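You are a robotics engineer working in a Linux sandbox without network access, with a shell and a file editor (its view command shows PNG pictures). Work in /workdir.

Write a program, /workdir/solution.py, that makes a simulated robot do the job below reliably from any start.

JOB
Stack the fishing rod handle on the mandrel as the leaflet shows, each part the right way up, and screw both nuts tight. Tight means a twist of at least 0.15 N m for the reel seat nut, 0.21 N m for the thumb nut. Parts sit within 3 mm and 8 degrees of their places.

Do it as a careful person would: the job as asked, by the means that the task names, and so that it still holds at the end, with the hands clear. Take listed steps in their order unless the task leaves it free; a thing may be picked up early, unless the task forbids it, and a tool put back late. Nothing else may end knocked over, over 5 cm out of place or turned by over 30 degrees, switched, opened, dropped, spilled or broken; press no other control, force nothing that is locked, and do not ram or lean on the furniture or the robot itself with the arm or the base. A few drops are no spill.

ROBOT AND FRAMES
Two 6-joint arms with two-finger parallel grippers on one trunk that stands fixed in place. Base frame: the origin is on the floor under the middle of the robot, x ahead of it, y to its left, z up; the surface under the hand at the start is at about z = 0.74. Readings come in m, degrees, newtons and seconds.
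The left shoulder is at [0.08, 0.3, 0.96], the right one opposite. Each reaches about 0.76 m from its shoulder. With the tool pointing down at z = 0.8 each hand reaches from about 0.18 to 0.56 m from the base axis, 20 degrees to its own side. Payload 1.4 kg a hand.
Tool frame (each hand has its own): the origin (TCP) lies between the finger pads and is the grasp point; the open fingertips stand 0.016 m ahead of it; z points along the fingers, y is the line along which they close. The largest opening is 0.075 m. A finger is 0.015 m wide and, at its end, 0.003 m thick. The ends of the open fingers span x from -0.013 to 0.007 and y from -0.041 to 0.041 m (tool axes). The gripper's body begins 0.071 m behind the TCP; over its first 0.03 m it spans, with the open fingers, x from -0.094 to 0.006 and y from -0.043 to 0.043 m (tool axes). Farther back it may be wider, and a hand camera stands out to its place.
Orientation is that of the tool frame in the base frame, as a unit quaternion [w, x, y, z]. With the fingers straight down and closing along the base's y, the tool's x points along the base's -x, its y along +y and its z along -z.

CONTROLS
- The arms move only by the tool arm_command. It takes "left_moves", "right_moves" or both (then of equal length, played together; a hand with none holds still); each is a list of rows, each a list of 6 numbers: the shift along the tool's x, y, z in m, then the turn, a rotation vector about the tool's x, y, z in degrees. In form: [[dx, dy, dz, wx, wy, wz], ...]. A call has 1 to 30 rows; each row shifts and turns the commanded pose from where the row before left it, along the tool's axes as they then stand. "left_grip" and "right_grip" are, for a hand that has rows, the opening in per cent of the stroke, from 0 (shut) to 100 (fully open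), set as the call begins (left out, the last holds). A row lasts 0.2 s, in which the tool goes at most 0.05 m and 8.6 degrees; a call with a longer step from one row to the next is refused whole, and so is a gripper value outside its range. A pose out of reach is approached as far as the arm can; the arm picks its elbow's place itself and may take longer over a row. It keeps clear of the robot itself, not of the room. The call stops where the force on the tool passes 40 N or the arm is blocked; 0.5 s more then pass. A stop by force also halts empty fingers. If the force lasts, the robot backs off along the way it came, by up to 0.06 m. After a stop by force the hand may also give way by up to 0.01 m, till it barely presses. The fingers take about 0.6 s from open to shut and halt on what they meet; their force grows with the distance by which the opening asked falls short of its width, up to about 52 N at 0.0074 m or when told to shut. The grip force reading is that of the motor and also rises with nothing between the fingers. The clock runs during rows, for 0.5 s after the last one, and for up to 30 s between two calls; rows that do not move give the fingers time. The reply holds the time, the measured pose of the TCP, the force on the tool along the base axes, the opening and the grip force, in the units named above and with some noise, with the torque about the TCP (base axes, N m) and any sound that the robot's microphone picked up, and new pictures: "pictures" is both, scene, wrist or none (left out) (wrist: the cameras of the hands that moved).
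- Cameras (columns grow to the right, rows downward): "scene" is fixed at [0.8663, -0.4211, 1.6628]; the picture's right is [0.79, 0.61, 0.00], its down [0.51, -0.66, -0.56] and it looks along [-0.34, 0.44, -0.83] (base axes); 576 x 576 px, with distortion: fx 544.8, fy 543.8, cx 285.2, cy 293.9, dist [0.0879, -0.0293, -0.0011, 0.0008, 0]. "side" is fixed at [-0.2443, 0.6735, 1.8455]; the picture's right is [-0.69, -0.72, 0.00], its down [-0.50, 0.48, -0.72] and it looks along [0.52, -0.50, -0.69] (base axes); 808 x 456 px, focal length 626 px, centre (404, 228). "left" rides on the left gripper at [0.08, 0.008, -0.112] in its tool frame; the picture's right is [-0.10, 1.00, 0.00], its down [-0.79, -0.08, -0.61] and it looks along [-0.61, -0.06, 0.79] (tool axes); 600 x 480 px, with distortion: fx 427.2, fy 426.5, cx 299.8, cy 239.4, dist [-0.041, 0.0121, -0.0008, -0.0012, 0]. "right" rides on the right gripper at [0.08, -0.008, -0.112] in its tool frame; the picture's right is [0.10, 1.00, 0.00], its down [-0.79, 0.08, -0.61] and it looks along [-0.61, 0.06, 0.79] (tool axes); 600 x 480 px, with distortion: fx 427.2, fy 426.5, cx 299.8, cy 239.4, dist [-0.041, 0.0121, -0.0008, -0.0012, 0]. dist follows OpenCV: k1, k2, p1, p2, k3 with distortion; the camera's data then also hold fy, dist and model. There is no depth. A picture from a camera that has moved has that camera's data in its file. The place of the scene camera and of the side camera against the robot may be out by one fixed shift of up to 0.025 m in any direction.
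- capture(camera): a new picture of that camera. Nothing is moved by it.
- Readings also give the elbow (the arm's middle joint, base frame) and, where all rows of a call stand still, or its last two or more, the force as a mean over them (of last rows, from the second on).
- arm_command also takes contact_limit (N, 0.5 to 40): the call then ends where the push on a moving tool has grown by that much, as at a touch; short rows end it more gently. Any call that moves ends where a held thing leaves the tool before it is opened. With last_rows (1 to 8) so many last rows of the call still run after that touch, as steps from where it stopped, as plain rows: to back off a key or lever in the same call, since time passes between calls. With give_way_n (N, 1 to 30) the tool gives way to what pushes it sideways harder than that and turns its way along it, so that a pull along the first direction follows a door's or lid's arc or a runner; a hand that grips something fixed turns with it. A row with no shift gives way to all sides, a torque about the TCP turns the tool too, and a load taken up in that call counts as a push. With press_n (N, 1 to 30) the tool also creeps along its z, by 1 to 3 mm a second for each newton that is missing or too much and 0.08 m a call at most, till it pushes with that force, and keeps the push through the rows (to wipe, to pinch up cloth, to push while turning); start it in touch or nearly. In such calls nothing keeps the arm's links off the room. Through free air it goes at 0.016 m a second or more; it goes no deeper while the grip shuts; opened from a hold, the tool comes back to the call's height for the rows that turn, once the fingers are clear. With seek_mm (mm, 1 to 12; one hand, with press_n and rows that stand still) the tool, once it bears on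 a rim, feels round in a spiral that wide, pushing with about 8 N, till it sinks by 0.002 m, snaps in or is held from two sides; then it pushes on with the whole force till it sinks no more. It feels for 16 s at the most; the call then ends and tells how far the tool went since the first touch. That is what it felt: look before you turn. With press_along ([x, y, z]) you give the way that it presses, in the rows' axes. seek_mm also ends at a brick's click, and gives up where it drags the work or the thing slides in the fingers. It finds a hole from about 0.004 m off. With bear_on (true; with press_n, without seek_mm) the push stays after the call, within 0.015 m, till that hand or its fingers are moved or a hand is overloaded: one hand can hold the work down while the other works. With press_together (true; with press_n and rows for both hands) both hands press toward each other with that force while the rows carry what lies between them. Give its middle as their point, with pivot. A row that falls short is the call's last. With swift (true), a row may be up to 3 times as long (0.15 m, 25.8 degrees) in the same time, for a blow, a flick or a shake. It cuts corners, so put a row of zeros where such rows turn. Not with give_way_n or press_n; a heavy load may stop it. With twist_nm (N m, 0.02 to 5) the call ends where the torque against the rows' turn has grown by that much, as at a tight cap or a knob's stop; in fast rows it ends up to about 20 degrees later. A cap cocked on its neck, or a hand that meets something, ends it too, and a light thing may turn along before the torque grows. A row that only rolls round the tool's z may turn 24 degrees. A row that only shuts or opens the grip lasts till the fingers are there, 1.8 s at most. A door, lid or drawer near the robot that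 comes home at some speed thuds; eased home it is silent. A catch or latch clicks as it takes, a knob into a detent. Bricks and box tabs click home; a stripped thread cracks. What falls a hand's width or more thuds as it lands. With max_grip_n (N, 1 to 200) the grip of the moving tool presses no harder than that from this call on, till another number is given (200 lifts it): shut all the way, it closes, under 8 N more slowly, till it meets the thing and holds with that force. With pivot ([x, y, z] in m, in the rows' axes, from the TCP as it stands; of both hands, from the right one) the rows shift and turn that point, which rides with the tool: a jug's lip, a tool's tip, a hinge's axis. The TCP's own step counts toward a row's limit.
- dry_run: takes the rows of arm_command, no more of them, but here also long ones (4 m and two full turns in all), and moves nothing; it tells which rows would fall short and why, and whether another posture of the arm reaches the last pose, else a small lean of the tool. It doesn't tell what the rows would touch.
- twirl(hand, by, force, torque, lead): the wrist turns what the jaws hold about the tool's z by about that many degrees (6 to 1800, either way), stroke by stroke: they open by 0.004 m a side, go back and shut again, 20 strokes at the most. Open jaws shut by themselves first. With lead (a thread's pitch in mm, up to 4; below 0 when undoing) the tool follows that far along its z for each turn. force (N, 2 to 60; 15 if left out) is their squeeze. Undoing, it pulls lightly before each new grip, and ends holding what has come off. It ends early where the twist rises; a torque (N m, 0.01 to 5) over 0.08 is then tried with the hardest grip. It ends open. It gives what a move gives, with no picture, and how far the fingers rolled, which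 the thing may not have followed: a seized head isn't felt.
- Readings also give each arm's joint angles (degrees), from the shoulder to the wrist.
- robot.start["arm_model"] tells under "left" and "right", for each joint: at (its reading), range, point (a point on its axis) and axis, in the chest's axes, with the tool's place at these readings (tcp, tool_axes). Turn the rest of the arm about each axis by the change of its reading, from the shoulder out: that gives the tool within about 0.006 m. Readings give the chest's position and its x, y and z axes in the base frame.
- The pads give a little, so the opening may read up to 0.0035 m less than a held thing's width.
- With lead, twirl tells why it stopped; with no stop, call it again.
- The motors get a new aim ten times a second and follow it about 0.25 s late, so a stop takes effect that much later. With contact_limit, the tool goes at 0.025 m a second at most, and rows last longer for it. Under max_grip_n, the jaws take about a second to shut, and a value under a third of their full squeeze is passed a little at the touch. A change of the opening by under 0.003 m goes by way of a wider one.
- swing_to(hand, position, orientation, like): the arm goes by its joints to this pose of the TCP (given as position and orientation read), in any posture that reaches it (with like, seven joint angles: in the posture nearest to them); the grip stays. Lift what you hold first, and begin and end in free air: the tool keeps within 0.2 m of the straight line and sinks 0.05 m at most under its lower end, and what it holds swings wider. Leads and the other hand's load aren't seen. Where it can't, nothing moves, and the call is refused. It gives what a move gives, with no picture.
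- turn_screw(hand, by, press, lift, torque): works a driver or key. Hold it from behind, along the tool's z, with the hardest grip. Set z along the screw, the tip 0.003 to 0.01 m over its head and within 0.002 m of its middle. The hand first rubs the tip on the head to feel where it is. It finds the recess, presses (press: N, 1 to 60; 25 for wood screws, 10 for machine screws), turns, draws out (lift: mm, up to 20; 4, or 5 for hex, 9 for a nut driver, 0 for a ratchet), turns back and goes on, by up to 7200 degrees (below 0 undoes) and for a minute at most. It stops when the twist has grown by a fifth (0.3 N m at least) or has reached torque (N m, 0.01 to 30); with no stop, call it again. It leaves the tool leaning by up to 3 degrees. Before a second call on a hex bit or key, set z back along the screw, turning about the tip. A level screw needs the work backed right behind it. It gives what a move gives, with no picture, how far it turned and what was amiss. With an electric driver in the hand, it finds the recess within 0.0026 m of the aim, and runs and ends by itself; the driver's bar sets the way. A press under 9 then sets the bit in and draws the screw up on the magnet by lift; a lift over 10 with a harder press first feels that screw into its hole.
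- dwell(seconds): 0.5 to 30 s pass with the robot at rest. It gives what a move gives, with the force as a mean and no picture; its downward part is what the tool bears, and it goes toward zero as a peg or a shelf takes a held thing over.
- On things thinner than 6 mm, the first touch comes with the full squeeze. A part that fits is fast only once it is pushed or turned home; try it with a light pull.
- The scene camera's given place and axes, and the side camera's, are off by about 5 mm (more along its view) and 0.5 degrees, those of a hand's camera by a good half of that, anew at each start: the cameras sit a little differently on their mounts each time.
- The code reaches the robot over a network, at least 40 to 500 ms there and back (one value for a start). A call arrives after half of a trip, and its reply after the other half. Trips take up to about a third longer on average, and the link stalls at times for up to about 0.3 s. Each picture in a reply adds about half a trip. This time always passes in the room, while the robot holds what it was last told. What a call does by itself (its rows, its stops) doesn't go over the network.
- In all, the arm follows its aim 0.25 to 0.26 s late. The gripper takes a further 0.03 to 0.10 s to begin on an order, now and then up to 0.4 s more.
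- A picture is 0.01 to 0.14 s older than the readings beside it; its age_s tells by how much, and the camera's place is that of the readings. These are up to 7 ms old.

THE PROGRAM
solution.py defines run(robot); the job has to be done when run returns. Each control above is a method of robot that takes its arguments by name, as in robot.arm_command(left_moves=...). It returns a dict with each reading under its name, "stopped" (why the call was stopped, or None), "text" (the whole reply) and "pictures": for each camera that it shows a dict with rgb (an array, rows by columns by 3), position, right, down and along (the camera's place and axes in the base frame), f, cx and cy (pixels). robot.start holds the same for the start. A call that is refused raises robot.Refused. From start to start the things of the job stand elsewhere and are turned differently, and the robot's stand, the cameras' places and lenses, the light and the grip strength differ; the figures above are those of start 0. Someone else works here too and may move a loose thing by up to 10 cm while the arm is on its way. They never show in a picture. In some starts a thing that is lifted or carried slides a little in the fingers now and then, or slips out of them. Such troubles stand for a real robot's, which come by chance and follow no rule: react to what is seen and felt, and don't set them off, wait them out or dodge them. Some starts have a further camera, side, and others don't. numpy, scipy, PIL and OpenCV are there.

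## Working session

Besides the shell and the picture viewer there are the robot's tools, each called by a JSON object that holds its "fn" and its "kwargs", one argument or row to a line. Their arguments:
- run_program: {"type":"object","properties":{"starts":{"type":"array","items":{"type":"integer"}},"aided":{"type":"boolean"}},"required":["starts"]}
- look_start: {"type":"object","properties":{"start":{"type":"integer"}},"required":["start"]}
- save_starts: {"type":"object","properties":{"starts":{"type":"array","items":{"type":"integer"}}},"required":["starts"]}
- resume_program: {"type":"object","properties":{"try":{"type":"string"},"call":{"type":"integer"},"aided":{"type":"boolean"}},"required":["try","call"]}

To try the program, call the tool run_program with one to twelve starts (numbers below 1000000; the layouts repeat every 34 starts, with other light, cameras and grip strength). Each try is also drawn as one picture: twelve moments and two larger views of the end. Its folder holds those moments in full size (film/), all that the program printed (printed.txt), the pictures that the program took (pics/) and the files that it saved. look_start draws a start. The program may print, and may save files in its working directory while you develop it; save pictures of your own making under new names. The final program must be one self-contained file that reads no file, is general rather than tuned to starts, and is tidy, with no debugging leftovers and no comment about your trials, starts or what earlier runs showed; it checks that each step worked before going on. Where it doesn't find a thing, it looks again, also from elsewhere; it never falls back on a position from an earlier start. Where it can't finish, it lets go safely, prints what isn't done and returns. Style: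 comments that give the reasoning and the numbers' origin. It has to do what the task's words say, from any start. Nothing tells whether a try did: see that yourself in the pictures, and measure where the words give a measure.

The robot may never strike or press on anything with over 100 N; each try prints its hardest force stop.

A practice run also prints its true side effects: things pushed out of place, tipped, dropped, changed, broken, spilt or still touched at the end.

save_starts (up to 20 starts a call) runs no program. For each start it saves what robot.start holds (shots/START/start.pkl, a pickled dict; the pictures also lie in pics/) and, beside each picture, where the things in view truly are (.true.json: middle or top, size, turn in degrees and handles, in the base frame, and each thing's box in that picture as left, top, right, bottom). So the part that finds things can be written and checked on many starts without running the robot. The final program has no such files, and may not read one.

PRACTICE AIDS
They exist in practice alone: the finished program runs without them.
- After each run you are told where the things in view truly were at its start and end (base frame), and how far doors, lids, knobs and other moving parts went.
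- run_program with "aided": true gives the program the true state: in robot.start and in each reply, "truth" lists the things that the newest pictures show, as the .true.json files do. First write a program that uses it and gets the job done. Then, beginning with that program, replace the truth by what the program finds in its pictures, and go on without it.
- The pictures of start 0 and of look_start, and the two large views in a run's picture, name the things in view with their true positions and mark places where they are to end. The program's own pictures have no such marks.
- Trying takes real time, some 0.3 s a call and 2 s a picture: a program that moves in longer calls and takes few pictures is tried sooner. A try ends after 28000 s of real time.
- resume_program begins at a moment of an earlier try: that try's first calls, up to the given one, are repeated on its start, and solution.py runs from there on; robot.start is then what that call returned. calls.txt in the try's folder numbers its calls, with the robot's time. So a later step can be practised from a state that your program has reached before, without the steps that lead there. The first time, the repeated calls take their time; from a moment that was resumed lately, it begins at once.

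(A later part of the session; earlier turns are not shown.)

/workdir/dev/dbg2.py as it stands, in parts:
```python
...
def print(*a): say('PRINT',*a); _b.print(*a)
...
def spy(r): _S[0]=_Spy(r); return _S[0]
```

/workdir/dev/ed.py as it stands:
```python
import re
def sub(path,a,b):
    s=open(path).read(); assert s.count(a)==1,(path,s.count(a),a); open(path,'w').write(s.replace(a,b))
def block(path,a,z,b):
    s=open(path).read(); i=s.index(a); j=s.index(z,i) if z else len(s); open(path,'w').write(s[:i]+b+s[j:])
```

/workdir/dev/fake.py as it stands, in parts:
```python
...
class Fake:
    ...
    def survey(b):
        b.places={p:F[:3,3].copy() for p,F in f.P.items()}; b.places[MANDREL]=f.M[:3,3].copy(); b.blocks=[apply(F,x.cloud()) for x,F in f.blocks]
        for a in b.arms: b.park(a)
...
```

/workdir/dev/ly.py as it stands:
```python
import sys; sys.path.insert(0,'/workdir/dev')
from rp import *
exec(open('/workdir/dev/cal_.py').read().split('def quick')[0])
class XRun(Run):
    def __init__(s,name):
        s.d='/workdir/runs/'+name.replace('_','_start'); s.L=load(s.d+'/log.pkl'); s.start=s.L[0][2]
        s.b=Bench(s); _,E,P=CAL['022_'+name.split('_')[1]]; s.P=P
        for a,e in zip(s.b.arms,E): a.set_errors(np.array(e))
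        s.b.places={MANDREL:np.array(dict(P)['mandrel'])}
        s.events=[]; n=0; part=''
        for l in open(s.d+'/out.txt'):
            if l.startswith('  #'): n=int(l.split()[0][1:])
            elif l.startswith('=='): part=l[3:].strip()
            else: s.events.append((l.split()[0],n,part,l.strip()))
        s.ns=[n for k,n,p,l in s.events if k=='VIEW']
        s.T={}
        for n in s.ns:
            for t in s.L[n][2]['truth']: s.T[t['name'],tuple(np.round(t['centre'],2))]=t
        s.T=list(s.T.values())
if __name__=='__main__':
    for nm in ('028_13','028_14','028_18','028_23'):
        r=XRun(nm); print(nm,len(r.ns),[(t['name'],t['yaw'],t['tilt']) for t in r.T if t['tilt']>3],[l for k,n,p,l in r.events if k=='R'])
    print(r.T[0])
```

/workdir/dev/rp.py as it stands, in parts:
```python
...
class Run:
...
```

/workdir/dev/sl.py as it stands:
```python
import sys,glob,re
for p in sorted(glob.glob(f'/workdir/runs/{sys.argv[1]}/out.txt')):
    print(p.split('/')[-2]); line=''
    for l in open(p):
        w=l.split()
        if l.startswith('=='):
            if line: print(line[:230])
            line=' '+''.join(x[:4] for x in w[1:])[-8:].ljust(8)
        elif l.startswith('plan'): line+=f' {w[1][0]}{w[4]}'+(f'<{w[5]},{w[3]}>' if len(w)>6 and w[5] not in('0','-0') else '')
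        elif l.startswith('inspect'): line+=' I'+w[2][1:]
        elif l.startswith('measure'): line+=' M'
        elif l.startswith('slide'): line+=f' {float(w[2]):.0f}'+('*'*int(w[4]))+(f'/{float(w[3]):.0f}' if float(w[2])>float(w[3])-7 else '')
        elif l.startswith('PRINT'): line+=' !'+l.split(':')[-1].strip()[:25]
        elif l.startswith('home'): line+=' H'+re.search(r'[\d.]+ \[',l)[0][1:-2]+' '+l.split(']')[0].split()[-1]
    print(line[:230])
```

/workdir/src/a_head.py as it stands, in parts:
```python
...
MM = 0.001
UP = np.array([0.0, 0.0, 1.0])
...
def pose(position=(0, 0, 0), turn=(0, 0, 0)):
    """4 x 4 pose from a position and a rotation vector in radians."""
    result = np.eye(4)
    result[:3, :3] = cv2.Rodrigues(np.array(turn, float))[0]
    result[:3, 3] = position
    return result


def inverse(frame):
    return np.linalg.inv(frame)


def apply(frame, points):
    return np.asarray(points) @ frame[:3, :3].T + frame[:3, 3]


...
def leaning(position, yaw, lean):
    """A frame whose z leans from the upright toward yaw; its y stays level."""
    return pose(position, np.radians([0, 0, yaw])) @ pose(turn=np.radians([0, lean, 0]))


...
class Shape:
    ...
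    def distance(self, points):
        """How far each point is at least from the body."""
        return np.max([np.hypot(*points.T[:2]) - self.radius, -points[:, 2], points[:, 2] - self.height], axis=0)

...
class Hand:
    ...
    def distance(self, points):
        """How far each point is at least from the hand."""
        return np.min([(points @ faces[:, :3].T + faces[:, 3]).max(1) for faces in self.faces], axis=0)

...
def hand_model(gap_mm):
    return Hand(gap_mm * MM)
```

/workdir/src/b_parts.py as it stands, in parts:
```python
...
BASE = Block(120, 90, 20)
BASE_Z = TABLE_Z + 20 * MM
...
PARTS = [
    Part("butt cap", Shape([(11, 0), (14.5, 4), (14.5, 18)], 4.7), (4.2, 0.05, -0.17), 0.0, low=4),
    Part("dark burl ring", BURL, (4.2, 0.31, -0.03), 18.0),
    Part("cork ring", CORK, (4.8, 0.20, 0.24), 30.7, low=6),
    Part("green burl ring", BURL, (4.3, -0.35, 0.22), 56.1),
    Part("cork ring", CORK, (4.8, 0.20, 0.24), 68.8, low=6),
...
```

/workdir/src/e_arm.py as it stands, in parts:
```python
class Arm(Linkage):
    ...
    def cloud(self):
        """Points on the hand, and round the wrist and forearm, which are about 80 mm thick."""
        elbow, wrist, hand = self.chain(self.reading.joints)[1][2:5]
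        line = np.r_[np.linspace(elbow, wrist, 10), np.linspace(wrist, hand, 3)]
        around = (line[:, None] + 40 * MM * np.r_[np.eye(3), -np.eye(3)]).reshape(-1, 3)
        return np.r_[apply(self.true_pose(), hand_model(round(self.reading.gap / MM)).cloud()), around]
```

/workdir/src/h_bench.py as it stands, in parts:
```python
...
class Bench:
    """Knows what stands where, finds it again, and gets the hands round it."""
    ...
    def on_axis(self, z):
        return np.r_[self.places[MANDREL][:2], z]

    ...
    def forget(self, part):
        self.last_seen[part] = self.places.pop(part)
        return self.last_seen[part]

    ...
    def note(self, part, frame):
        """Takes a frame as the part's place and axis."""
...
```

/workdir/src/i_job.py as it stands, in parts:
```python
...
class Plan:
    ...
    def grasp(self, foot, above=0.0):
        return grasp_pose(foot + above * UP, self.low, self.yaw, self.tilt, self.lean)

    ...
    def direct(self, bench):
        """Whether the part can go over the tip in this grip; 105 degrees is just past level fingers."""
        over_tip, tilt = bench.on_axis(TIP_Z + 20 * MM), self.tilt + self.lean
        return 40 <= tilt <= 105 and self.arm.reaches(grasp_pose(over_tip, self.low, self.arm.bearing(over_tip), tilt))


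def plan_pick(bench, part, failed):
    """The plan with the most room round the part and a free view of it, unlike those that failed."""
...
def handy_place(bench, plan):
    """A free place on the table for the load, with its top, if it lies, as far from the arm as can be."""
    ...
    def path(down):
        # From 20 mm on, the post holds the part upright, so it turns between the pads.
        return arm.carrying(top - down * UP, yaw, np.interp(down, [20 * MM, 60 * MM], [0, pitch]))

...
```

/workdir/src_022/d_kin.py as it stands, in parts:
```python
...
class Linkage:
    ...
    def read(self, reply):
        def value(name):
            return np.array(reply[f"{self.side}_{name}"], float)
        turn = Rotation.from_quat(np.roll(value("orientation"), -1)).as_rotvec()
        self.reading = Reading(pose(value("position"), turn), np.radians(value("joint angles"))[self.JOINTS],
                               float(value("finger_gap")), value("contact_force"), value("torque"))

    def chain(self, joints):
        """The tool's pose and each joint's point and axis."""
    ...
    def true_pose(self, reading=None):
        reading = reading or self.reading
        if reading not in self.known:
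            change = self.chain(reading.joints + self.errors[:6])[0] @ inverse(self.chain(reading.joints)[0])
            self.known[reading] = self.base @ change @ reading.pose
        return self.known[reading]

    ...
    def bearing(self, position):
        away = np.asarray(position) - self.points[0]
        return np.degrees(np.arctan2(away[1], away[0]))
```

{"fn": "run_program", "kwargs": {
  "starts": [13,14,18,23],
  "aided": true
}}

```text
start 13: the program crashed; ended at 0 s after 0 calls; force stops 0; side effects: none; picture: runs/029_start13/film.png
truly, at the start (base frame, m): butt cap middle [0.57, 0.223, 0.758], turned -89.0 degrees; dark burl ring middle [0.659, 0.354, 0.755], turned -89.0 degrees; cork ring middle [0.569, 0.288, 0.762], turned -89.0 degrees; green burl ring middle [0.66, 0.224, 0.755], turned -89.0 degrees; cork ring middle [0.569, 0.353, 0.762], turned -89.0 degrees; red burl ring middle [0.659, 0.289, 0.755], turned -89.0 degrees; trim ring middle [0.4, -0.217, 0.753], turned -87.0 degrees; reel seat middle [0.493, -0.277, 0.793], turned -87.0 degrees; wooden insert middle [0.572, 0.144, 0.759], turned -118.0 degrees; sliding hood middle [0.403, -0.282, 0.755], turned -87.0 degrees; cushion ring middle [0.454, -0.149, 0.759], turned -87.0 degrees; tapered foregrip middle [0.614, 0.288, 0.764], turned -89.0 degrees; winding check middle [0.445, -0.215, 0.753], turned -87.0 degrees; clamp washer middle [0.397, -0.152, 0.758], turned -87.0 degrees; reel seat nut middle [0.493, -0.212, 0.754], turned -87.0 degrees; thumb nut middle [0.462, -0.074, 0.747], turned -97.0 degrees
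truly, at the end (base frame, m): butt cap middle [0.57, 0.223, 0.758], turned -89.0 degrees; dark burl ring middle [0.659, 0.354, 0.755], turned -89.0 degrees; cork ring middle [0.569, 0.288, 0.762], turned -89.0 degrees; green burl ring middle [0.66, 0.224, 0.755], turned -89.0 degrees; cork ring middle [0.569, 0.353, 0.762], turned -89.0 degrees; red burl ring middle [0.659, 0.289, 0.755], turned -89.0 degrees; trim ring middle [0.4, -0.217, 0.753], turned -87.0 degrees; reel seat middle [0.493, -0.277, 0.793], turned -87.0 degrees; wooden insert middle [0.572, 0.144, 0.759], turned -118.0 degrees; sliding hood middle [0.403, -0.282, 0.755], turned -87.0 degrees; cushion ring middle [0.454, -0.149, 0.759], turned -87.0 degrees; tapered foregrip middle [0.614, 0.288, 0.764], turned -89.0 degrees; winding check middle [0.445, -0.215, 0.753], turned -87.0 degrees; clamp washer middle [0.397, -0.152, 0.758], turned -87.0 degrees; reel seat nut middle [0.493, -0.212, 0.754], turned -87.0 degrees; thumb nut middle [0.462, -0.074, 0.747], turned -97.0 degrees
Traceback (most recent call last):
  File "solution.py", line 1795, in run
    if k in LAY: say('==',part.name); LAID.clear(); lay(bench,part,rng,tilt=40 if k in(9,13,15) else -5)
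                                                    ~~~^^^^^^^^^^^^^^^^^^^^^^^^^^^^^^^^^^^^^^^^^^^^^^^^^
  File "solution.py", line 1782, in lay
    tried.append(plan_pick(bench,part,tried)); arm=tried[-1][0]; pick(bench,part,*tried[-1])
                                                   ~~~~~~~~~^^^
TypeError: 'Plan' object is not subscriptable

start 14: the program crashed; ended at 0 s after 0 calls; force stops 0; side effects: none; picture: runs/029_start14/film.png
truly, at the start (base frame, m): butt cap middle [0.418, 0.253, 0.758], turned -75.0 degrees; dark burl ring middle [0.471, 0.402, 0.755], turned -75.0 degrees; cork ring middle [0.401, 0.316, 0.762], turned -75.0 degrees; green burl ring middle [0.505, 0.276, 0.755], turned -75.0 degrees; cork ring middle [0.384, 0.379, 0.762], turned -75.0 degrees; red burl ring middle [0.488, 0.339, 0.755], turned -75.0 degrees; trim ring middle [0.327, -0.201, 0.753], turned -81.0 degrees; reel seat middle [0.426, -0.251, 0.793], turned -81.0 degrees; wooden insert middle [0.542, 0.171, 0.759], turned -115.0 degrees; sliding hood middle [0.337, -0.265, 0.755], turned -81.0 degrees; cushion ring middle [0.374, -0.128, 0.759], turned -81.0 degrees; tapered foregrip middle [0.444, 0.327, 0.764], turned -75.0 degrees; winding check middle [0.372, -0.194, 0.753], turned -81.0 degrees; clamp washer middle [0.317, -0.136, 0.758], turned -81.0 degrees; reel seat nut middle [0.419, -0.186, 0.754], turned -81.0 degrees; thumb nut middle [0.396, -0.034, 0.747], turned -64.0 degrees
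truly, at the end (base frame, m): butt cap middle [0.418, 0.253, 0.758], turned -75.0 degrees; dark burl ring middle [0.471, 0.402, 0.755], turned -75.0 degrees; cork ring middle [0.401, 0.316, 0.762], turned -75.0 degrees; green burl ring middle [0.505, 0.276, 0.755], turned -75.0 degrees; cork ring middle [0.384, 0.379, 0.762], turned -75.0 degrees; red burl ring middle [0.488, 0.339, 0.755], turned -75.0 degrees; trim ring middle [0.327, -0.201, 0.753], turned -81.0 degrees; reel seat middle [0.426, -0.251, 0.793], turned -81.0 degrees; wooden insert middle [0.542, 0.171, 0.759], turned -115.0 degrees; sliding hood middle [0.337, -0.265, 0.755], turned -81.0 degrees; cushion ring middle [0.374, -0.128, 0.759], turned -81.0 degrees; tapered foregrip middle [0.444, 0.327, 0.764], turned -75.0 degrees; winding check middle [0.372, -0.194, 0.753], turned -81.0 degrees; clamp washer middle [0.317, -0.136, 0.758], turned -81.0 degrees; reel seat nut middle [0.419, -0.186, 0.754], turned -81.0 degrees; thumb nut middle [0.396, -0.034, 0.747], turned -64.0 degrees
Traceback (most recent call last):
  File "solution.py", line 1795, in run
    if k in LAY: say('==',part.name); LAID.clear(); lay(bench,part,rng,tilt=40 if k in(9,13,15) else -5)
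                                                    ~~~^^^^^^^^^^^^^^^^^^^^^^^^^^^^^^^^^^^^^^^^^^^^^^^^^
  File "solution.py", line 1782, in lay
    tried.append(plan_pick(bench,part,tried)); arm=tried[-1][0]; pick(bench,part,*tried[-1])
                                                   ~~~~~~~~~^^^
TypeError: 'Plan' object is not subscriptable

start 18: the program crashed; ended at 0 s after 0 calls; force stops 0; side effects: none; picture: runs/029_start18/film.png
truly, at the start (base frame, m): butt cap middle [0.54, 0.221, 0.758], turned -82.0 degrees; dark burl ring middle [0.611, 0.362, 0.755], turned -82.0 degrees; cork ring middle [0.531, 0.285, 0.762], turned -82.0 degrees; green burl ring middle [0.629, 0.233, 0.755], turned -82.0 degrees; cork ring middle [0.522, 0.349, 0.762], turned -82.0 degrees; red burl ring middle [0.62, 0.298, 0.755], turned -82.0 degrees; trim ring middle [0.396, -0.188, 0.753], turned -110.0 degrees; reel seat middle [0.458, -0.28, 0.793], turned -110.0 degrees; wooden insert middle [0.352, 0.113, 0.759], turned -89.0 degrees; sliding hood middle [0.373, -0.249, 0.755], turned -110.0 degrees; cushion ring middle [0.471, -0.146, 0.759], turned -110.0 degrees; tapered foregrip middle [0.576, 0.291, 0.764], turned -82.0 degrees; winding check middle [0.438, -0.203, 0.753], turned -110.0 degrees; clamp washer middle [0.418, -0.127, 0.758], turned -110.0 degrees; reel seat nut middle [0.483, -0.22, 0.754], turned -110.0 degrees; thumb nut middle [0.41, 0.054, 0.747], turned -113.0 degrees
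truly, at the end (base frame, m): butt cap middle [0.54, 0.221, 0.758], turned -82.0 degrees; dark burl ring middle [0.611, 0.362, 0.755], turned -82.0 degrees; cork ring middle [0.531, 0.285, 0.762], turned -82.0 degrees; green burl ring middle [0.629, 0.233, 0.755], turned -82.0 degrees; cork ring middle [0.522, 0.349, 0.762], turned -82.0 degrees; red burl ring middle [0.62, 0.298, 0.755], turned -82.0 degrees; trim ring middle [0.396, -0.188, 0.753], turned -110.0 degrees; reel seat middle [0.458, -0.28, 0.793], turned -110.0 degrees; wooden insert middle [0.352, 0.113, 0.759], turned -89.0 degrees; sliding hood middle [0.373, -0.249, 0.755], turned -110.0 degrees; cushion ring middle [0.471, -0.146, 0.759], turned -110.0 degrees; tapered foregrip middle [0.576, 0.291, 0.764], turned -82.0 degrees; winding check middle [0.438, -0.203, 0.753], turned -110.0 degrees; clamp washer middle [0.418, -0.127, 0.758], turned -110.0 degrees; reel seat nut middle [0.483, -0.22, 0.754], turned -110.0 degrees; thumb nut middle [0.41, 0.054, 0.747], turned -113.0 degrees
Traceback (most recent call last):
  File "solution.py", line 1795, in run
    if k in LAY: say('==',part.name); LAID.clear(); lay(bench,part,rng,tilt=40 if k in(9,13,15) else -5)
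                                                    ~~~^^^^^^^^^^^^^^^^^^^^^^^^^^^^^^^^^^^^^^^^^^^^^^^^^
  File "solution.py", line 1782, in lay
    tried.append(plan_pick(bench,part,tried)); arm=tried[-1][0]; pick(bench,part,*tried[-1])
                                                   ~~~~~~~~~^^^
TypeError: 'Plan' object is not subscriptable

start 23: the program crashed; ended at 0 s after 0 calls; force stops 0; side effects: none; picture: runs/029_start23/film.png
truly, at the start (base frame, m): butt cap middle [0.45, 0.272, 0.758], turned -91.0 degrees; dark burl ring middle [0.542, 0.401, 0.755], turned -91.0 degrees; cork ring middle [0.451, 0.337, 0.762], turned -91.0 degrees; green burl ring middle [0.54, 0.271, 0.755], turned -91.0 degrees; cork ring middle [0.452, 0.402, 0.762], turned -91.0 degrees; red burl ring middle [0.541, 0.336, 0.755], turned -91.0 degrees; trim ring middle [0.458, -0.207, 0.753], turned -110.0 degrees; reel seat middle [0.521, -0.298, 0.793], turned -110.0 degrees; wooden insert middle [0.366, 0.095, 0.759], turned -57.0 degrees; sliding hood middle [0.436, -0.268, 0.755], turned -110.0 degrees; cushion ring middle [0.534, -0.165, 0.759], turned -110.0 degrees; tapered foregrip middle [0.496, 0.337, 0.764], turned -91.0 degrees; winding check middle [0.501, -0.222, 0.753], turned -110.0 degrees; clamp washer middle [0.48, -0.146, 0.758], turned -110.0 degrees; reel seat nut middle [0.546, -0.238, 0.754], turned -110.0 degrees; thumb nut middle [0.398, -0.01, 0.747], turned -91.0 degrees
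truly, at the end (base frame, m): butt cap middle [0.45, 0.272, 0.758], turned -91.0 degrees; dark burl ring middle [0.542, 0.401, 0.755], turned -91.0 degrees; cork ring middle [0.451, 0.337, 0.762], turned -91.0 degrees; green burl ring middle [0.54, 0.271, 0.755], turned -91.0 degrees; cork ring middle [0.452, 0.402, 0.762], turned -91.0 degrees; red burl ring middle [0.541, 0.336, 0.755], turned -91.0 degrees; trim ring middle [0.458, -0.207, 0.753], turned -110.0 degrees; reel seat middle [0.521, -0.298, 0.793], turned -110.0 degrees; wooden insert middle [0.366, 0.095, 0.759], turned -57.0 degrees; sliding hood middle [0.436, -0.268, 0.755], turned -110.0 degrees; cushion ring middle [0.534, -0.165, 0.759], turned -110.0 degrees; tapered foregrip middle [0.496, 0.337, 0.764], turned -91.0 degrees; winding check middle [0.501, -0.222, 0.753], turned -110.0 degrees; clamp washer middle [0.48, -0.146, 0.758], turned -110.0 degrees; reel seat nut middle [0.546, -0.238, 0.754], turned -110.0 degrees; thumb nut middle [0.398, -0.01, 0.747], turned -91.0 degrees
Traceback (most recent call last):
  File "solution.py", line 1795, in run
    if k in LAY: say('==',part.name); LAID.clear(); lay(bench,part,rng,tilt=40 if k in(9,13,15) else -5)
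                                                    ~~~^^^^^^^^^^^^^^^^^^^^^^^^^^^^^^^^^^^^^^^^^^^^^^^^^
  File "solution.py", line 1782, in lay
    tried.append(plan_pick(bench,part,tried)); arm=tried[-1][0]; pick(bench,part,*tried[-1])
                                                   ~~~~~~~~~^^^
TypeError: 'Plan' object is not subscriptable
```

```bash
cd /workdir; python3 - <<'EOF'
import sys; sys.path.insert(0,'dev')
from ed import *
sub('dev/sl.py',"line+=f' {w[1][0]}{w[4]}'","line+=f' {w[1][0]}{w[4]}'+(f'<{w[5]},{w[3]}>' if len(w)>6 and w[5] not in('0','-0') else '')\n        elif l.startswith('inspect'): line+=' I'+w[2][1:]")
EOF
python3 dev/sl.py '029_*'
```

```text
029_start13
 buttcap  l52
029_start14
 buttcap  l52
029_start18
 buttcap  l52
029_start23
 buttcap  l52
```

```bash
cd /workdir && export OMP_NUM_THREADS=1; sed -i 's/arm=tried\[-1\]\[0\]; pick(bench,part,\*tried\[-1\])/arm=tried[-1].arm; pick(bench,part,tried[-1])/' dev/x_rec.py dev/x_lay.py; cat dev/cal_.py dev/x_rec.py > /tmp/x.py; cat /tmp/x.py - > /tmp/y.py <<'EOF'
def quick(robot):
    robot=spy(robot); b=Bench(robot); b.survey(); return robot,b
LAY=(0,2)
EOF
sh dev/build.sh /tmp/y.py; python3 dev/fake.py 5 2>&1 | tail -4 | cut -c1-250; sh dev/build.sh /tmp/x.py
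cat > /tmp/t5.py <<'EOF'
import sys,time; sys.path.insert(0,'/workdir/dev')
from ly import *
r=XRun('028_13'); b=r.b; P=list(r.P); rng=np.random.RandomState(0)
for p in PARTS:
    q=[q for q in P if q[0]==p.name]
    if q: P.remove(q[0]); b.places[p]=np.array(q[0][1])
b.blocks.append(apply(pose(b.on_axis(BASE_Z),UP*np.pi/2),BASE.cloud()))
for k in range(14):
    p=PARTS[[7,12,2][k%3]]; old=b.places[p]
    while True:
        f=leaning([rng.uniform(.32,.65),rng.uniform(-.35,.4),.754],rng.uniform(0,360),92)
        if min(np.linalg.norm(f[:2,3]-q[:2]) for q in b.places.values())>.05 and np.linalg.norm(f[:2,3]-[.5,.06])>.09: break
    b.note(p,f); t=time.time()
    try:
        pl=plan_pick(b,p,[]); a=pl.arm; o=''
        if not pl.direct(b):
            a.origin=leaning(b.places[p],pl.yaw,pl.lean); a.load=p; a.grip=inverse(pl.grasp(b.places[p]))@a.origin; b.forget(p); h=handy_place(b,pl); a.load=None; b.note(p,h); p2=plan_pick(b,p,[]); o=(h[:2,3],p2.tilt,round(p2.lean),p2.direct(b))
        print(p.name[:5],f[:2,3],a.side,round(pl.yaw-a.bearing(f[:3,3])),pl.tilt,round(pl.lean),*o,'t%.0f'%(time.time()-t))
    except Trouble as e: print(p.name,f[:2,3],e)
    b.places[p]=old; b.axes[p]=UP
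EOF
python3 /tmp/t5.py
```

```text
reel seat nut: the seat's collar can't be held
reel seat nut: the seat's collar can't be held
three attempts failed
5 t 452 cpu 62 calls 364 ['reel seat nut', 'tapered foregrip', 'winding check', 'clamp washer', 'thumb nut'] {('rod', 'butt cap'): 3.3, ('rod', 'reel seat nut'): -1.5}
reel  [0.501 0.186] left 54 0 -92 [0.34 0.1 ] -10 92 True t1
taper [ 0.5   -0.032] right 24 40 -92 [ 0.38 -0.06] -10 92 True t2
cork  [0.464 0.319] left -18 -10 92 t0
reel  [0.447 0.244] left 18 49 -92 [0.38 0.14] -10 92 True t3
taper [0.507 0.344] left 18 10 92 t0
cork  [ 0.349 -0.335] right -54 -10 92 t0
reel  [ 0.584 -0.004] left -42 46 92 [0.38 0.26] -10 92 True t2
taper [0.359 0.13 ] left 84 -10 92 t0
cork  [0.632 0.041] left -12 46 88 [0.34 0.1 ] 0 88 True t2
reel  [0.407 0.231] left -6 49 -92 [0.38 0.14] -10 92 True t3
taper [ 0.508 -0.336] right 48 49 -92 [ 0.34 -0.06] -10 92 True t2
cork  [ 0.545 -0.08 ] right -46 49 88 [ 0.38 -0.42] -10 88 True t4
reel  [ 0.55  -0.305] right -114 -10 92 t0
taper [ 0.541 -0.192] right 36 10 92 t0
```

{"fn": "run_program", "kwargs": {
  "starts": [13,18,23],
  "aided": true
}}

```text
start 13: the program ran to its end; ended at 692 s after 305 calls; force stops 0; side effects: rod seat is still touched; picture: runs/030_start13/film.png
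truly, at the start (base frame, m): butt cap middle [0.57, 0.223, 0.758], turned -89.0 degrees; dark burl ring middle [0.659, 0.354, 0.755], turned -89.0 degrees; cork ring middle [0.569, 0.288, 0.762], turned -89.0 degrees; green burl ring middle [0.66, 0.224, 0.755], turned -89.0 degrees; cork ring middle [0.569, 0.353, 0.762], turned -89.0 degrees; red burl ring middle [0.659, 0.289, 0.755], turned -89.0 degrees; trim ring middle [0.4, -0.217, 0.753], turned -87.0 degrees; reel seat middle [0.493, -0.277, 0.793], turned -87.0 degrees; wooden insert middle [0.572, 0.144, 0.759], turned -118.0 degrees; sliding hood middle [0.403, -0.282, 0.755], turned -87.0 degrees; cushion ring middle [0.454, -0.149, 0.759], turned -87.0 degrees; tapered foregrip middle [0.614, 0.288, 0.764], turned -89.0 degrees; winding check middle [0.445, -0.215, 0.753], turned -87.0 degrees; clamp washer middle [0.397, -0.152, 0.758], turned -87.0 degrees; reel seat nut middle [0.493, -0.212, 0.754], turned -87.0 degrees; thumb nut middle [0.462, -0.074, 0.747], turned -97.0 degrees
truly, at the end (base frame, m): butt cap middle [0.5, 0.06, 0.773], turned 139.0 degrees; dark burl ring middle [0.5, 0.06, 0.788], turned -103.0 degrees; cork ring middle [0.5, 0.06, 0.845], turned -101.0 degrees; green burl ring middle [0.5, 0.06, 0.826], turned -101.0 degrees; cork ring middle [0.5, 0.06, 0.807], turned -65.0 degrees; red burl ring middle [0.5, 0.06, 0.864], turned -138.0 degrees; trim ring middle [0.5, 0.06, 0.874], turned -63.0 degrees; reel seat middle [0.368, 0.036, 0.794], turned 24.0 degrees; wooden insert middle [0.572, 0.144, 0.759], turned -118.0 degrees; sliding hood middle [0.403, -0.281, 0.755], turned -87.0 degrees; cushion ring middle [0.454, -0.149, 0.759], turned -87.0 degrees;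 tapered foregrip middle [0.614, 0.288, 0.764], turned -89.0 degrees; winding check middle [0.445, -0.214, 0.753], turned -87.0 degrees; clamp washer middle [0.397, -0.152, 0.758], turned -87.0 degrees; reel seat nut middle [0.493, -0.212, 0.754], turned -87.0 degrees; thumb nut middle [0.462, -0.074, 0.747], turned -97.0 degrees
reel seat: out of reach
reel seat: out of reach
reel seat: out of reach
reel seat: out of reach
reel seat: out of reach
reel seat: out of reach
reel seat: out of reach
reel seat: out of reach
reel seat: out of reach
reel seat: out of reach
ten attempts failed

start 18: the program ran to its end; ended at 1268 s after 776 calls; force stops 0; side effects: none; picture: runs/030_start18/film.png
truly, at the start (base frame, m): butt cap middle [0.54, 0.221, 0.758], turned -82.0 degrees; dark burl ring middle [0.611, 0.362, 0.755], turned -82.0 degrees; cork ring middle [0.531, 0.285, 0.762], turned -82.0 degrees; green burl ring middle [0.629, 0.233, 0.755], turned -82.0 degrees; cork ring middle [0.522, 0.349, 0.762], turned -82.0 degrees; red burl ring middle [0.62, 0.298, 0.755], turned -82.0 degrees; trim ring middle [0.396, -0.188, 0.753], turned -110.0 degrees; reel seat middle [0.458, -0.28, 0.793], turned -110.0 degrees; wooden insert middle [0.352, 0.113, 0.759], turned -89.0 degrees; sliding hood middle [0.373, -0.249, 0.755], turned -110.0 degrees; cushion ring middle [0.471, -0.146, 0.759], turned -110.0 degrees; tapered foregrip middle [0.576, 0.291, 0.764], turned -82.0 degrees; winding check middle [0.438, -0.203, 0.753], turned -110.0 degrees; clamp washer middle [0.418, -0.127, 0.758], turned -110.0 degrees; reel seat nut middle [0.483, -0.22, 0.754], turned -110.0 degrees; thumb nut middle [0.41, 0.054, 0.747], turned -113.0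 degrees
truly, at the end (base frame, m): butt cap middle [0.5, 0.06, 0.773], turned -154.0 degrees; dark burl ring middle [0.5, 0.06, 0.788], turned -112.0 degrees; cork ring middle [0.5, 0.06, 0.807], turned -127.0 degrees; green burl ring middle [0.5, 0.06, 0.826], turned -100.0 degrees; cork ring middle [0.5, 0.06, 0.845], turned -130.0 degrees; red burl ring middle [0.5, 0.06, 0.864], turned -104.0 degrees; trim ring middle [0.5, 0.06, 0.874], turned -91.0 degrees; reel seat middle [0.5, 0.06, 0.922], turned -101.0 degrees; wooden insert middle [0.5, 0.06, 0.913], turned -103.0 degrees; sliding hood middle [0.5, 0.06, 0.939], turned -109.0 degrees; cushion ring middle [0.5, 0.06, 0.947], turned -168.0 degrees; tapered foregrip middle [0.5, 0.061, 0.981], turned -119.0 degrees; winding check middle [0.5, 0.06, 1.001], turned 15.0 degrees; clamp washer middle [0.5, 0.06, 1.006], turned 3.0 degrees; reel seat nut middle [0.5, 0.06, 0.955], turned -120.0 degrees; thumb nut middle [0.5, 0.06, 1.022], turned -131.0 degrees
winding check: it left the fingers

start 23: the program ran to its end; ended at 1515 s after 844 calls; force stops 0; side effects: none; picture: runs/030_start23/film.png
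truly, at the start (base frame, m): butt cap middle [0.45, 0.272, 0.758], turned -91.0 degrees; dark burl ring middle [0.542, 0.401, 0.755], turned -91.0 degrees; cork ring middle [0.451, 0.337, 0.762], turned -91.0 degrees; green burl ring middle [0.54, 0.271, 0.755], turned -91.0 degrees; cork ring middle [0.452, 0.402, 0.762], turned -91.0 degrees; red burl ring middle [0.541, 0.336, 0.755], turned -91.0 degrees; trim ring middle [0.458, -0.207, 0.753], turned -110.0 degrees; reel seat middle [0.521, -0.298, 0.793], turned -110.0 degrees; wooden insert middle [0.366, 0.095, 0.759], turned -57.0 degrees; sliding hood middle [0.436, -0.268, 0.755], turned -110.0 degrees; cushion ring middle [0.534, -0.165, 0.759], turned -110.0 degrees; tapered foregrip middle [0.496, 0.337, 0.764], turned -91.0 degrees; winding check middle [0.501, -0.222, 0.753], turned -110.0 degrees; clamp washer middle [0.48, -0.146, 0.758], turned -110.0 degrees; reel seat nut middle [0.546, -0.238, 0.754], turned -110.0 degrees; thumb nut middle [0.398, -0.01, 0.747], turned -91.0 degrees
truly, at the end (base frame, m): butt cap middle [0.5, 0.06, 0.773], turned 32.0 degrees; dark burl ring middle [0.5, 0.06, 0.788], turned -140.0 degrees; cork ring middle [0.499, 0.06, 0.807], turned -93.0 degrees; green burl ring middle [0.5, 0.06, 0.826], turned -123.0 degrees; cork ring middle [0.5, 0.059, 0.845], turned -68.0 degrees; red burl ring middle [0.5, 0.06, 0.864], turned -131.0 degrees; trim ring middle [0.5, 0.06, 0.874], turned -85.0 degrees; reel seat middle [0.5, 0.06, 0.922], turned 149.0 degrees; wooden insert middle [0.5, 0.06, 0.913], turned -152.0 degrees; sliding hood middle [0.5, 0.059, 0.939], turned -96.0 degrees; cushion ring middle [0.5, 0.059, 0.947], turned 12.0 degrees; tapered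 foregrip middle [0.5, 0.06, 0.981], turned -13.0 degrees; winding check middle [0.5, 0.06, 1.001], turned -138.0 degrees; clamp washer middle [0.5, 0.06, 1.006], turned -34.0 degrees; reel seat nut middle [0.5, 0.06, 0.955], turned -114.0 degrees; thumb nut middle [0.5, 0.06, 1.022], turned -95.0 degrees
butt cap: out of reach
butt cap: out of reach
butt cap: out of reach
butt cap: out of reach
butt cap: out of reach
butt cap: out of reach
cork ring: it left the fingers
reel seat: it isn't where it was
tapered foregrip: out of reach
winding check: it left the fingers
```

```bash
cd /workdir; python3 dev/sl.py '030_*'
```

```text
030_start13
 buttcap  l52
 buttcap  I.8 l49 M M 8 14 55 218 261/262 H.8 -0.1
 burlring l52 M 6 12 48 190 243/244 H.76 0.
 corkring l52
 corkring I.77 l-10<90,48> M M 6 11 37 146 230/231 H.75 0.3
 burlring l52 M 7 13 50 199/206 205/206 H.81 0.3
 corkring l52
 corkring I.73 l-10<90,78> M M 1* 12 47 186 189*/193 H.9 -1.7
 burlring I.56 I.33 I.8 l40 M 7 14 49 164/168 H.82 0.4
 trimring r52 M 2* 10 39 153/155 H.76 0.9
 reelseat r52
 reelseat I.71 r-10<90,72> !out of reach
 reelseat !out of reach
 reelseat !out of reach
 reelseat !out of reach
 reelseat !out of reach
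 reelseat !out of reach
 reelseat !out of reach
 reelseat !out of reach
 reelseat !out of reach
 reelseat !out of reach !PRINT ten attempts failed
030_start18
 buttcap  l52
 buttcap  I.78 l49 M 7 13 48 193 260/262 H.77 -0.6
 burlring l52 M 7 14 57 226 244/244 H.74 0.2
 corkring l52
 corkring I.74 l-10<90,-72> M 8 14 54 218 232/231 H.72 -2.1
 burlring l52 M 5 9 33 127 200/206 200*/206 H.77 0.8
 corkring l52
 corkring I.75 l-10<91,-78> M M 6 11 37 142 190/193 H.93 -2.7
 burlring I.67 l40 M M 6 12 43 160 161*/168 H.85 0.8
 trimring r52 M 7 14 56 154/155 H.76 0.8
 reelseat r52
 reelseat I.71 r-10<95,-72> M 6 12 46 146/147 H.85 -0.6
 woodinse l52
 woodinse I.77 l-10<91,54> M M 8 17 49/49 M 6 12 46 71/73 H.92 -0.5
 slidhood r52 M 8 16 47/49 M 4 9 12 33/35 H.81 2.4
 cushring r52
 cushring I.84 r49 M 7 14 49/49 M 6 12 17/19 H.75 2.3
 lseatnut r52 M 7 14 48/49 M 5/9 7*/9 H.75 1.2
 tapefore l52
 tapefore I.76 l-10<97,-96> M M 6 11 43 58/59 H.94 -0.8
 windchec r52 I.78 r52
 windchec I.81 r49 M !it left the fingers H.74 2.3
 clamwash r52
 clamwash I.74 r49 M 10/16 17/16 H.69 1.6
 thumnut  l49 M 6/11 9/11 H.84 1.5
030_start23
 buttcap  l52
 buttcap  I.67 l49<-96,-6>
 buttcap  l-10<96,-102> !out of reach
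 buttcap  l-10<96,-102> !out of reach
 buttcap  l-10<96,-102> !out of reach
 buttcap  l-10<96,-102> !out of reach
 buttcap  r40<-96,-12> !out of reach
 buttcap  l-10<96,-102> !out of reach
 buttcap  l25<-96,78>
 buttcap  l-10<96,-78> M M 0* 9 21* 73 256/262 256*/262 H.86 -0.5
 burlring l52 M M 6 13 50 198 242/244 H.76 0.2
 corkring l52
 corkring I.74 l-10<90,12> M 2* 12 44 174 232/231 H.86 -0.2
 burlring l52 M 6 12 44 172 202/206 202*/206 H.83 0.6
 corkring l52
 corkring I.74 l-10<90,42> !it left the fingers
 corkring I.8 l52 M M 5 10 36 140 190/193 H.83 0.6
 burlring l40 M M 8 17 60 161/168 161*/168 H.85 0.9
 trimring r52 M 7 14 55 152/155 H.74 1.9
 reelseat r52
 reelseat I.68 r-10<97,96> !it isn't where it was
 reelseat I.7 r-10<94,102> M 8 15 56 147/147 H.85 1.2
 woodinse l52
 woodinse I.68 l-10<91,24> M M 5 9 36 47/49 M 7 15 59 72/73 H.89 1.5
 slidhood r52 M 5 12 47/49 M 5 11 33/35 H.81 3.4
 cushring r52
 cushring I.84 r49 M 8 13 49/49 M 5 10 16/19 H.75 3.3
 lseatnut r52 M 8 16 48/49 M 8/9 H.76 2.5
 tapefore l52
 tapefore I.71 r0<97,0> !out of reach
 tapefore l-10<97,90> M 8 15 59/59 H.91 -0.7
 windchec r52 I.74 r52 I.77 r52
 windchec I.77 r49 !it left the fingers
 windchec I.77 r49 M 7 14 28/29 H.76 2.7
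 clamwash r52
 clamwash I.81 r49 M 7 14/16 H.7 2.7
 thumnut  r49 M 6/11 8*/11 H.81 2.4
```

```bash
cd /workdir && grep -n -m1 -B9 "PRINT reel seat: out" runs/030_start13/out.txt | cut -c1-200; grep -m1 -B3 "PRINT butt cap: out" runs/030_start23/out.txt | cut -c1-200;  grep -m1 -B3 "PRINT tapered foregrip: out" runs/030_start23/out.txt | cut -c1-200; grep -A8 -m1 "plan right.* 40 -96" runs/030_start23/out.txt | cut -c1-200; for s in 18 23; do awk '/^== winding/{p=1} /^== clamp/{p=0} p' runs/030_start$s/out.txt | grep -E "^(foot|R |PRINT|plan|==)|g[0-2]?[0-9]\.[0-9]/" | cut -c1-130; done
```

```text
475-foot [383.4  -3.1 754.5] [-0.9  0.4  2.5]
476-  #290 arm t671/856 R1 [377.9  28.9 772.8] F[-0.6 -0.3  0.4] Tz0.01 g40.3/0
477-  #291 arm t672/856 R1 [377.9  29.5 770.1] F[-1.5 -3.3  0.9] Tz0.01 g40.3/0
478-  #292 arm t673/857 R1 [378.   29.4 766. ] F[-0.1  1.3  0.1] Tz-0.01 g40.3/0
479-  #293 arm t675/859 R1 [377.6  29.2 766. ] F[-0.3  1.1 -0.2] Tz0.02 g17.3/25
480-  #294 arm t677/861 R6 [377.   28.2 808.6] F[-0.9 -2.   0. ] Tz0.01 g17.3/25
481-travel left ((0, 1), (1, 5), (5, 4)) 48.5 [ 0.   1.1 41.2]
482-  #295 arm t680/866 L17 [ 429.6  151.5 1056.7] F[ 0.6 -0.5  0.9] Tz-0.02 g74.9/0 left hand out of reach, approached as far as the arm can: row 12 (row 12: the arm would meet the other arm; short b
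483-  #296 arm t681/867 R25 [377.1  28.8 809.3] F[ 1.2  0.5 -0.5] Tz-0.01 g17.3/26 right hand out of reach, approached as far as the arm can: row 1 (row 1: the arm would meet the other arm; short by 0
484:PRINT reel seat: out of reach
  #31 arm t69/91 L3 [320.1  39.7 813.3] F[ 0.   1.1 -0.2] Tz-0.03 g45.3/0
== butt cap
plan left -143 -102 -10 96 0.0
PRINT butt cap: out of reach
travel left ((0, 0), (0, 6), (6, 4)) 46.7 [ 0.   0.  43.5]
  #666 arm t1189/2280 L13 [391.5 192.4 978. ] F[-0.9 -0.2 -0.3] Tz-0.01 g75.0/0 left hand out of reach, approached as far as the arm can: row 8 (row 8: the arm would meet the other arm; short by 0.008
  #667 arm t1190/2281 R26 [350.4  71.8 811.5] F[ 1.9  1.5 -0.8] Tz0.02 g26.7/8 right hand out of reach, approached as far as the arm can: row 1 (row 1: the arm would meet the other arm; short by 0.009
PRINT tapered foregrip: out of reach
plan right 40 -12 40 -96 4.0
PRINT butt cap: out of reach
== butt cap
plan left -143 -102 -10 96 0.0
PRINT butt cap: out of reach
== butt cap
plan left 37 78 25 -96 4.0
travel left ((0, 0), (0, 6), (6, 6)) 0.7 [0.  0.1 0. ]
  #32 arm t76/100 L5 [311.9  32.7 840.4] F[ 0.2 -1.1 -0.4] Tz0.01 g45.3/0
== winding check
plan right 15 0 52 0 0.03
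foot [ 437.9 -200.9  746.5] [ 3.6  0.9 -2.6]
  #652 arm t1059/2129 R1 [ 435.1 -207.   753.8] F[0.3 0.5 0.8] Tz0.06 g17.4/2
  #653 arm t1060/2131 R6 [ 435.3 -206.7  760.4] F[-0.1  0.1  0. ] Tz0.0 g0.0/18 stopped in row 3 (right hand): the held thing left
R it left the fingers
plan right 2 -12 52 0 0.04
foot [ 429.6 -204.5  746.5] [ 1.6  0.3 -2.5]
  #667 arm t1096/2180 R1 [ 427.8 -209.7  756. ] F[ 0.3  0.4 -1.1] Tz0.02 g16.3/4
  #668 arm t1098/2183 R6 [ 425.8 -208.9  799. ] F[-0.6 -0.2 -1.3] Tz-0.01 g16.3/3
  #669 arm t1102/2187 R13 [ 494.9 -363.1  866.2] F[-0.8  0.9 -0.2] Tz0.01 g16.2/3
  #670 arm t1103/2189 R5 [ 494.6 -367.5  799.6] F[0.5 0.3 0.6] Tz-0.02 g16.2/3
== winding check
plan right -8 0 49 0 0.07
foot [ 496.2 -364.9  737.5] [ 0.1 -0.9 -2.6]
  #687 arm t1141/2232 R1 [ 494.4 -364.   748.5] F[-0.7 -0.7  2.5] Tz-0.01 g15.3/4
  #688 arm t1143/2234 R6 [ 491.3 -362.3  788.4] F[ 0.3 -0.7 -1. ] Tz0.01 g15.1/3
  #690 arm t1151/2241 R20 [ 501.2   48.8 1052.8] F[-0.8 -0.6 -0.7] Tz-0.02 g15.1/3
  #691 arm t1151/2242 R1 [ 501.6   51.6 1042.4] F[3.  2.3 1.5] Tz-0.06 g15.1/4
  #692 arm t1152/2242 R1 [ 501.2   50.9 1042.8] F[1.8 2.9 0.6] Tz0.03 g15.1/4
  #695 arm t1154/2246 R1 [ 499.3   50.4 1040.7] F[2.3 2.6 0.4] Tz0.0 g15.1/3
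  #696 arm t1154/2247 R1 [ 497.9   50.6 1041.6] F[ 1.4  1.6 -0.3] Tz0.02 g15.1/4
  #697 arm t1155/2248 R1 [ 498.    50.5 1041.6] F[ 1.   0.  -0.1] Tz-0.01 g15.1/3
  #698 arm t1156/2249 R1 [ 498.3   49.  1043. ] F[0.9 0.9 0.7] Tz0.02 g15.1/4
  #699 arm t1158/2251 R4 [ 498.    49.  1032.1] F[0.2 0.3 1. ] Tz0.02 g7.3/9 stopped in row 4 (right hand): the held thing left th
PRINT winding check: it left the fingers
== winding check
plan right 10 0 52 0 0.04
foot [ 499.5 -219.2  747.3] [ 3.6  3.7 -1.6]
  #701 arm t1244/2336 R1 [ 487.7 -218.4  782.4] F[-0.3  0.5 -0.3] Tz-0.01 g18.2/2
  #702 arm t1246/2337 R6 [ 487.  -217.8  798.6] F[-1.6 -0.3  1.2] Tz0.0 g10.9/0 stopped in row 5 (right hand): the held thing left
  #703 arm t1249/2339 R11 [ 500.6 -342.4  882.2] F[ 1.5  0.  -0.5] Tz-0.05 g0.0/27
R it left the fingers
plan right -2 -12 52 0 0.04
foot [ 501.8 -218.8  747.3] [ 0.   0.2 -1.7]
  #717 arm t1290/2397 R1 [ 492.6 -215.2  784. ] F[-1.6  0.3  1.8] Tz0.0 g14.7/4
  #718 arm t1292/2399 R6 [ 489.9 -215.1  790.4] F[-0.9 -0.5  1.6] Tz0.04 g0.0/29 stopped in row 4 (right hand): the held thing lef
R it left the fingers
plan right 22 12 52 0 0.04
foot [ 494.3 -220.1  747.1] [ 0.5  0.2 -1.9]
  #731 arm t1329/2450 R1 [ 484.5 -221.   783. ] F[ 0.8 -0.3  0.6] Tz0.03 g17.1/2
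  #732 arm t1331/2453 R6 [ 483.4 -221.2  825.5] F[ 0.1 -0.5 -0.9] Tz0.04 g17.1/2
  #733 arm t1335/2457 R15 [ 376.7 -367.4  878.1] F[-0.8  0.2  0. ] Tz0.05 g17.1/2
  #734 arm t1336/2458 R5 [ 377.3 -370.2  808.5] F[-0.5 -0.7  0.5] Tz0.02 g17.1/2
== winding check
plan right -14 0 49 0 0.07
foot [ 381.3 -377.4  738. ] [ 0.9 -0.2 -2. ]
  #749 arm t1375/2506 R1 [ 369.7 -380.5  771.5] F[-0.2  0.8  0.8] Tz-0.02 g18.1/3
  #750 arm t1376/2508 R6 [ 369.3 -380.3  785.6] F[ 0.3  0.7 -0.3] Tz0.01 g0.0/11 stopped in row 5 (right hand): the held thing lef
PRINT winding check: it left the fingers
== winding check
plan right -26 -12 49 0 0.07
foot [ 381.6 -377.4  737.8] [ 1.5 -0.2 -2.2]
  #763 arm t1407/2545 R1 [ 371.2 -377.2  771.5] F[ 0.  -0.4  0.5] Tz-0.02 g17.4/4
  #764 arm t1408/2547 R6 [ 369.4 -376.9  814.4] F[ 1.3 -0.2 -2. ] Tz0.03 g17.3/2
  #766 arm t1416/2555 R20 [ 487.3   65.1 1080.2] F[-2.4 -1.3 -0.8] Tz-0.04 g17.3/3
  #767 arm t1417/2557 R2 [ 487.9   64.9 1066.7] F[1.5 1.7 2. ] Tz0.02 g17.3/2
  #770 arm t1418/2560 R1 [ 489.7   63.5 1064.6] F[1.3 2.1 0.3] Tz0.03 g17.3/3
  #771 arm t1419/2561 R1 [ 489.2   64.5 1065.3] F[1.5 0.6 1. ] Tz-0.01 g17.3/3
  #772 arm t1420/2562 R1 [ 489.2   64.4 1065.1] F[ 1.2  1.2 -0.1] Tz-0.02 g17.3/3
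  #773 arm t1421/2564 R1 [ 489.    64.2 1066. ] F[-2.5 -1.7 -1.8] Tz0.02 g17.3/3
  #774 arm t1422/2565 R4 [ 489.8   63.9 1055.9] F[1.8 0.9 0. ] Tz-0.05 g17.3/3
  #775 arm t1424/2566 R3 [ 489.6   64.  1049. ] F[1.  0.9 0.8] Tz0.02 g17.1/2
  #776 arm t1425/2568 R3 [ 490.2   65.1 1035.5] F[0.2 1.1 2.7] Tz0.02 g17.3/3
```

```bash
cd /workdir && export OMP_NUM_THREADS=1; grep -h -o "the arm would [a-z' ]*\|(row [0-9]*: [a-z' ]*" runs/02[2-9]*/out.txt runs/030*/out.txt | sed 's/(row [0-9]*: //' | sort | uniq -c; sed -n 482p runs/030_start13/out.txt | cut -c80-600; cat > /tmp/t6.py <<'EOF'
import sys,time; sys.path.insert(0,'/workdir/dev')
from ly import *
def spine(a):
    T,P,_=a.chain(a.reading.joints); return np.r_[np.linspace(P[2],P[3],12),np.linspace(P[3],P[4],4),np.linspace(P[4],P[5],3)]
def gaps(r,n):
    for a in r.b.arms: a.read(r.L[n][2])
    A,B=[spine(a) for a in r.b.arms]; D=np.linalg.norm(A[:,None]-B,axis=2); l,q=r.b.arms
    return D.min()*1e3,*np.unravel_index(D.argmin(),D.shape),*[hand_model(round(a.reading.gap/MM)).distance(apply(inverse(a.true_pose()),a.other.cloud())).min()*1e3 for a in r.b.arms]
for nm,n in(('030_13',295),('030_23',666)):
    r=XRun(nm); print(np.array(gaps(r,n)))
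r=Run('022_21'); G=np.array([gaps(r,n) for n in range(len(r.L)) if 'left_position' in r.L[n][2] and n%2==0]); print(G[G[:,0].argmin()],G.min(0))
EOF
python3 /tmp/t6.py
```

```text
      1 joint 
      3 the arm can't take that pose from this posture
     13 the arm would meet the other arm
      9 the arm would meet the robot's body
0 left hand out of reach, approached as far as the arm can: row 12 (row 12: the arm would meet the other arm; short by 0.026 m and 0.0 degrees)
[174.26   18.     11.     14.08   49.921]
[159.887  18.     13.     13.834  24.821]
[206.916  18.     18.     28.404  25.752] [206.916   0.      0.     13.998  11.307]
```

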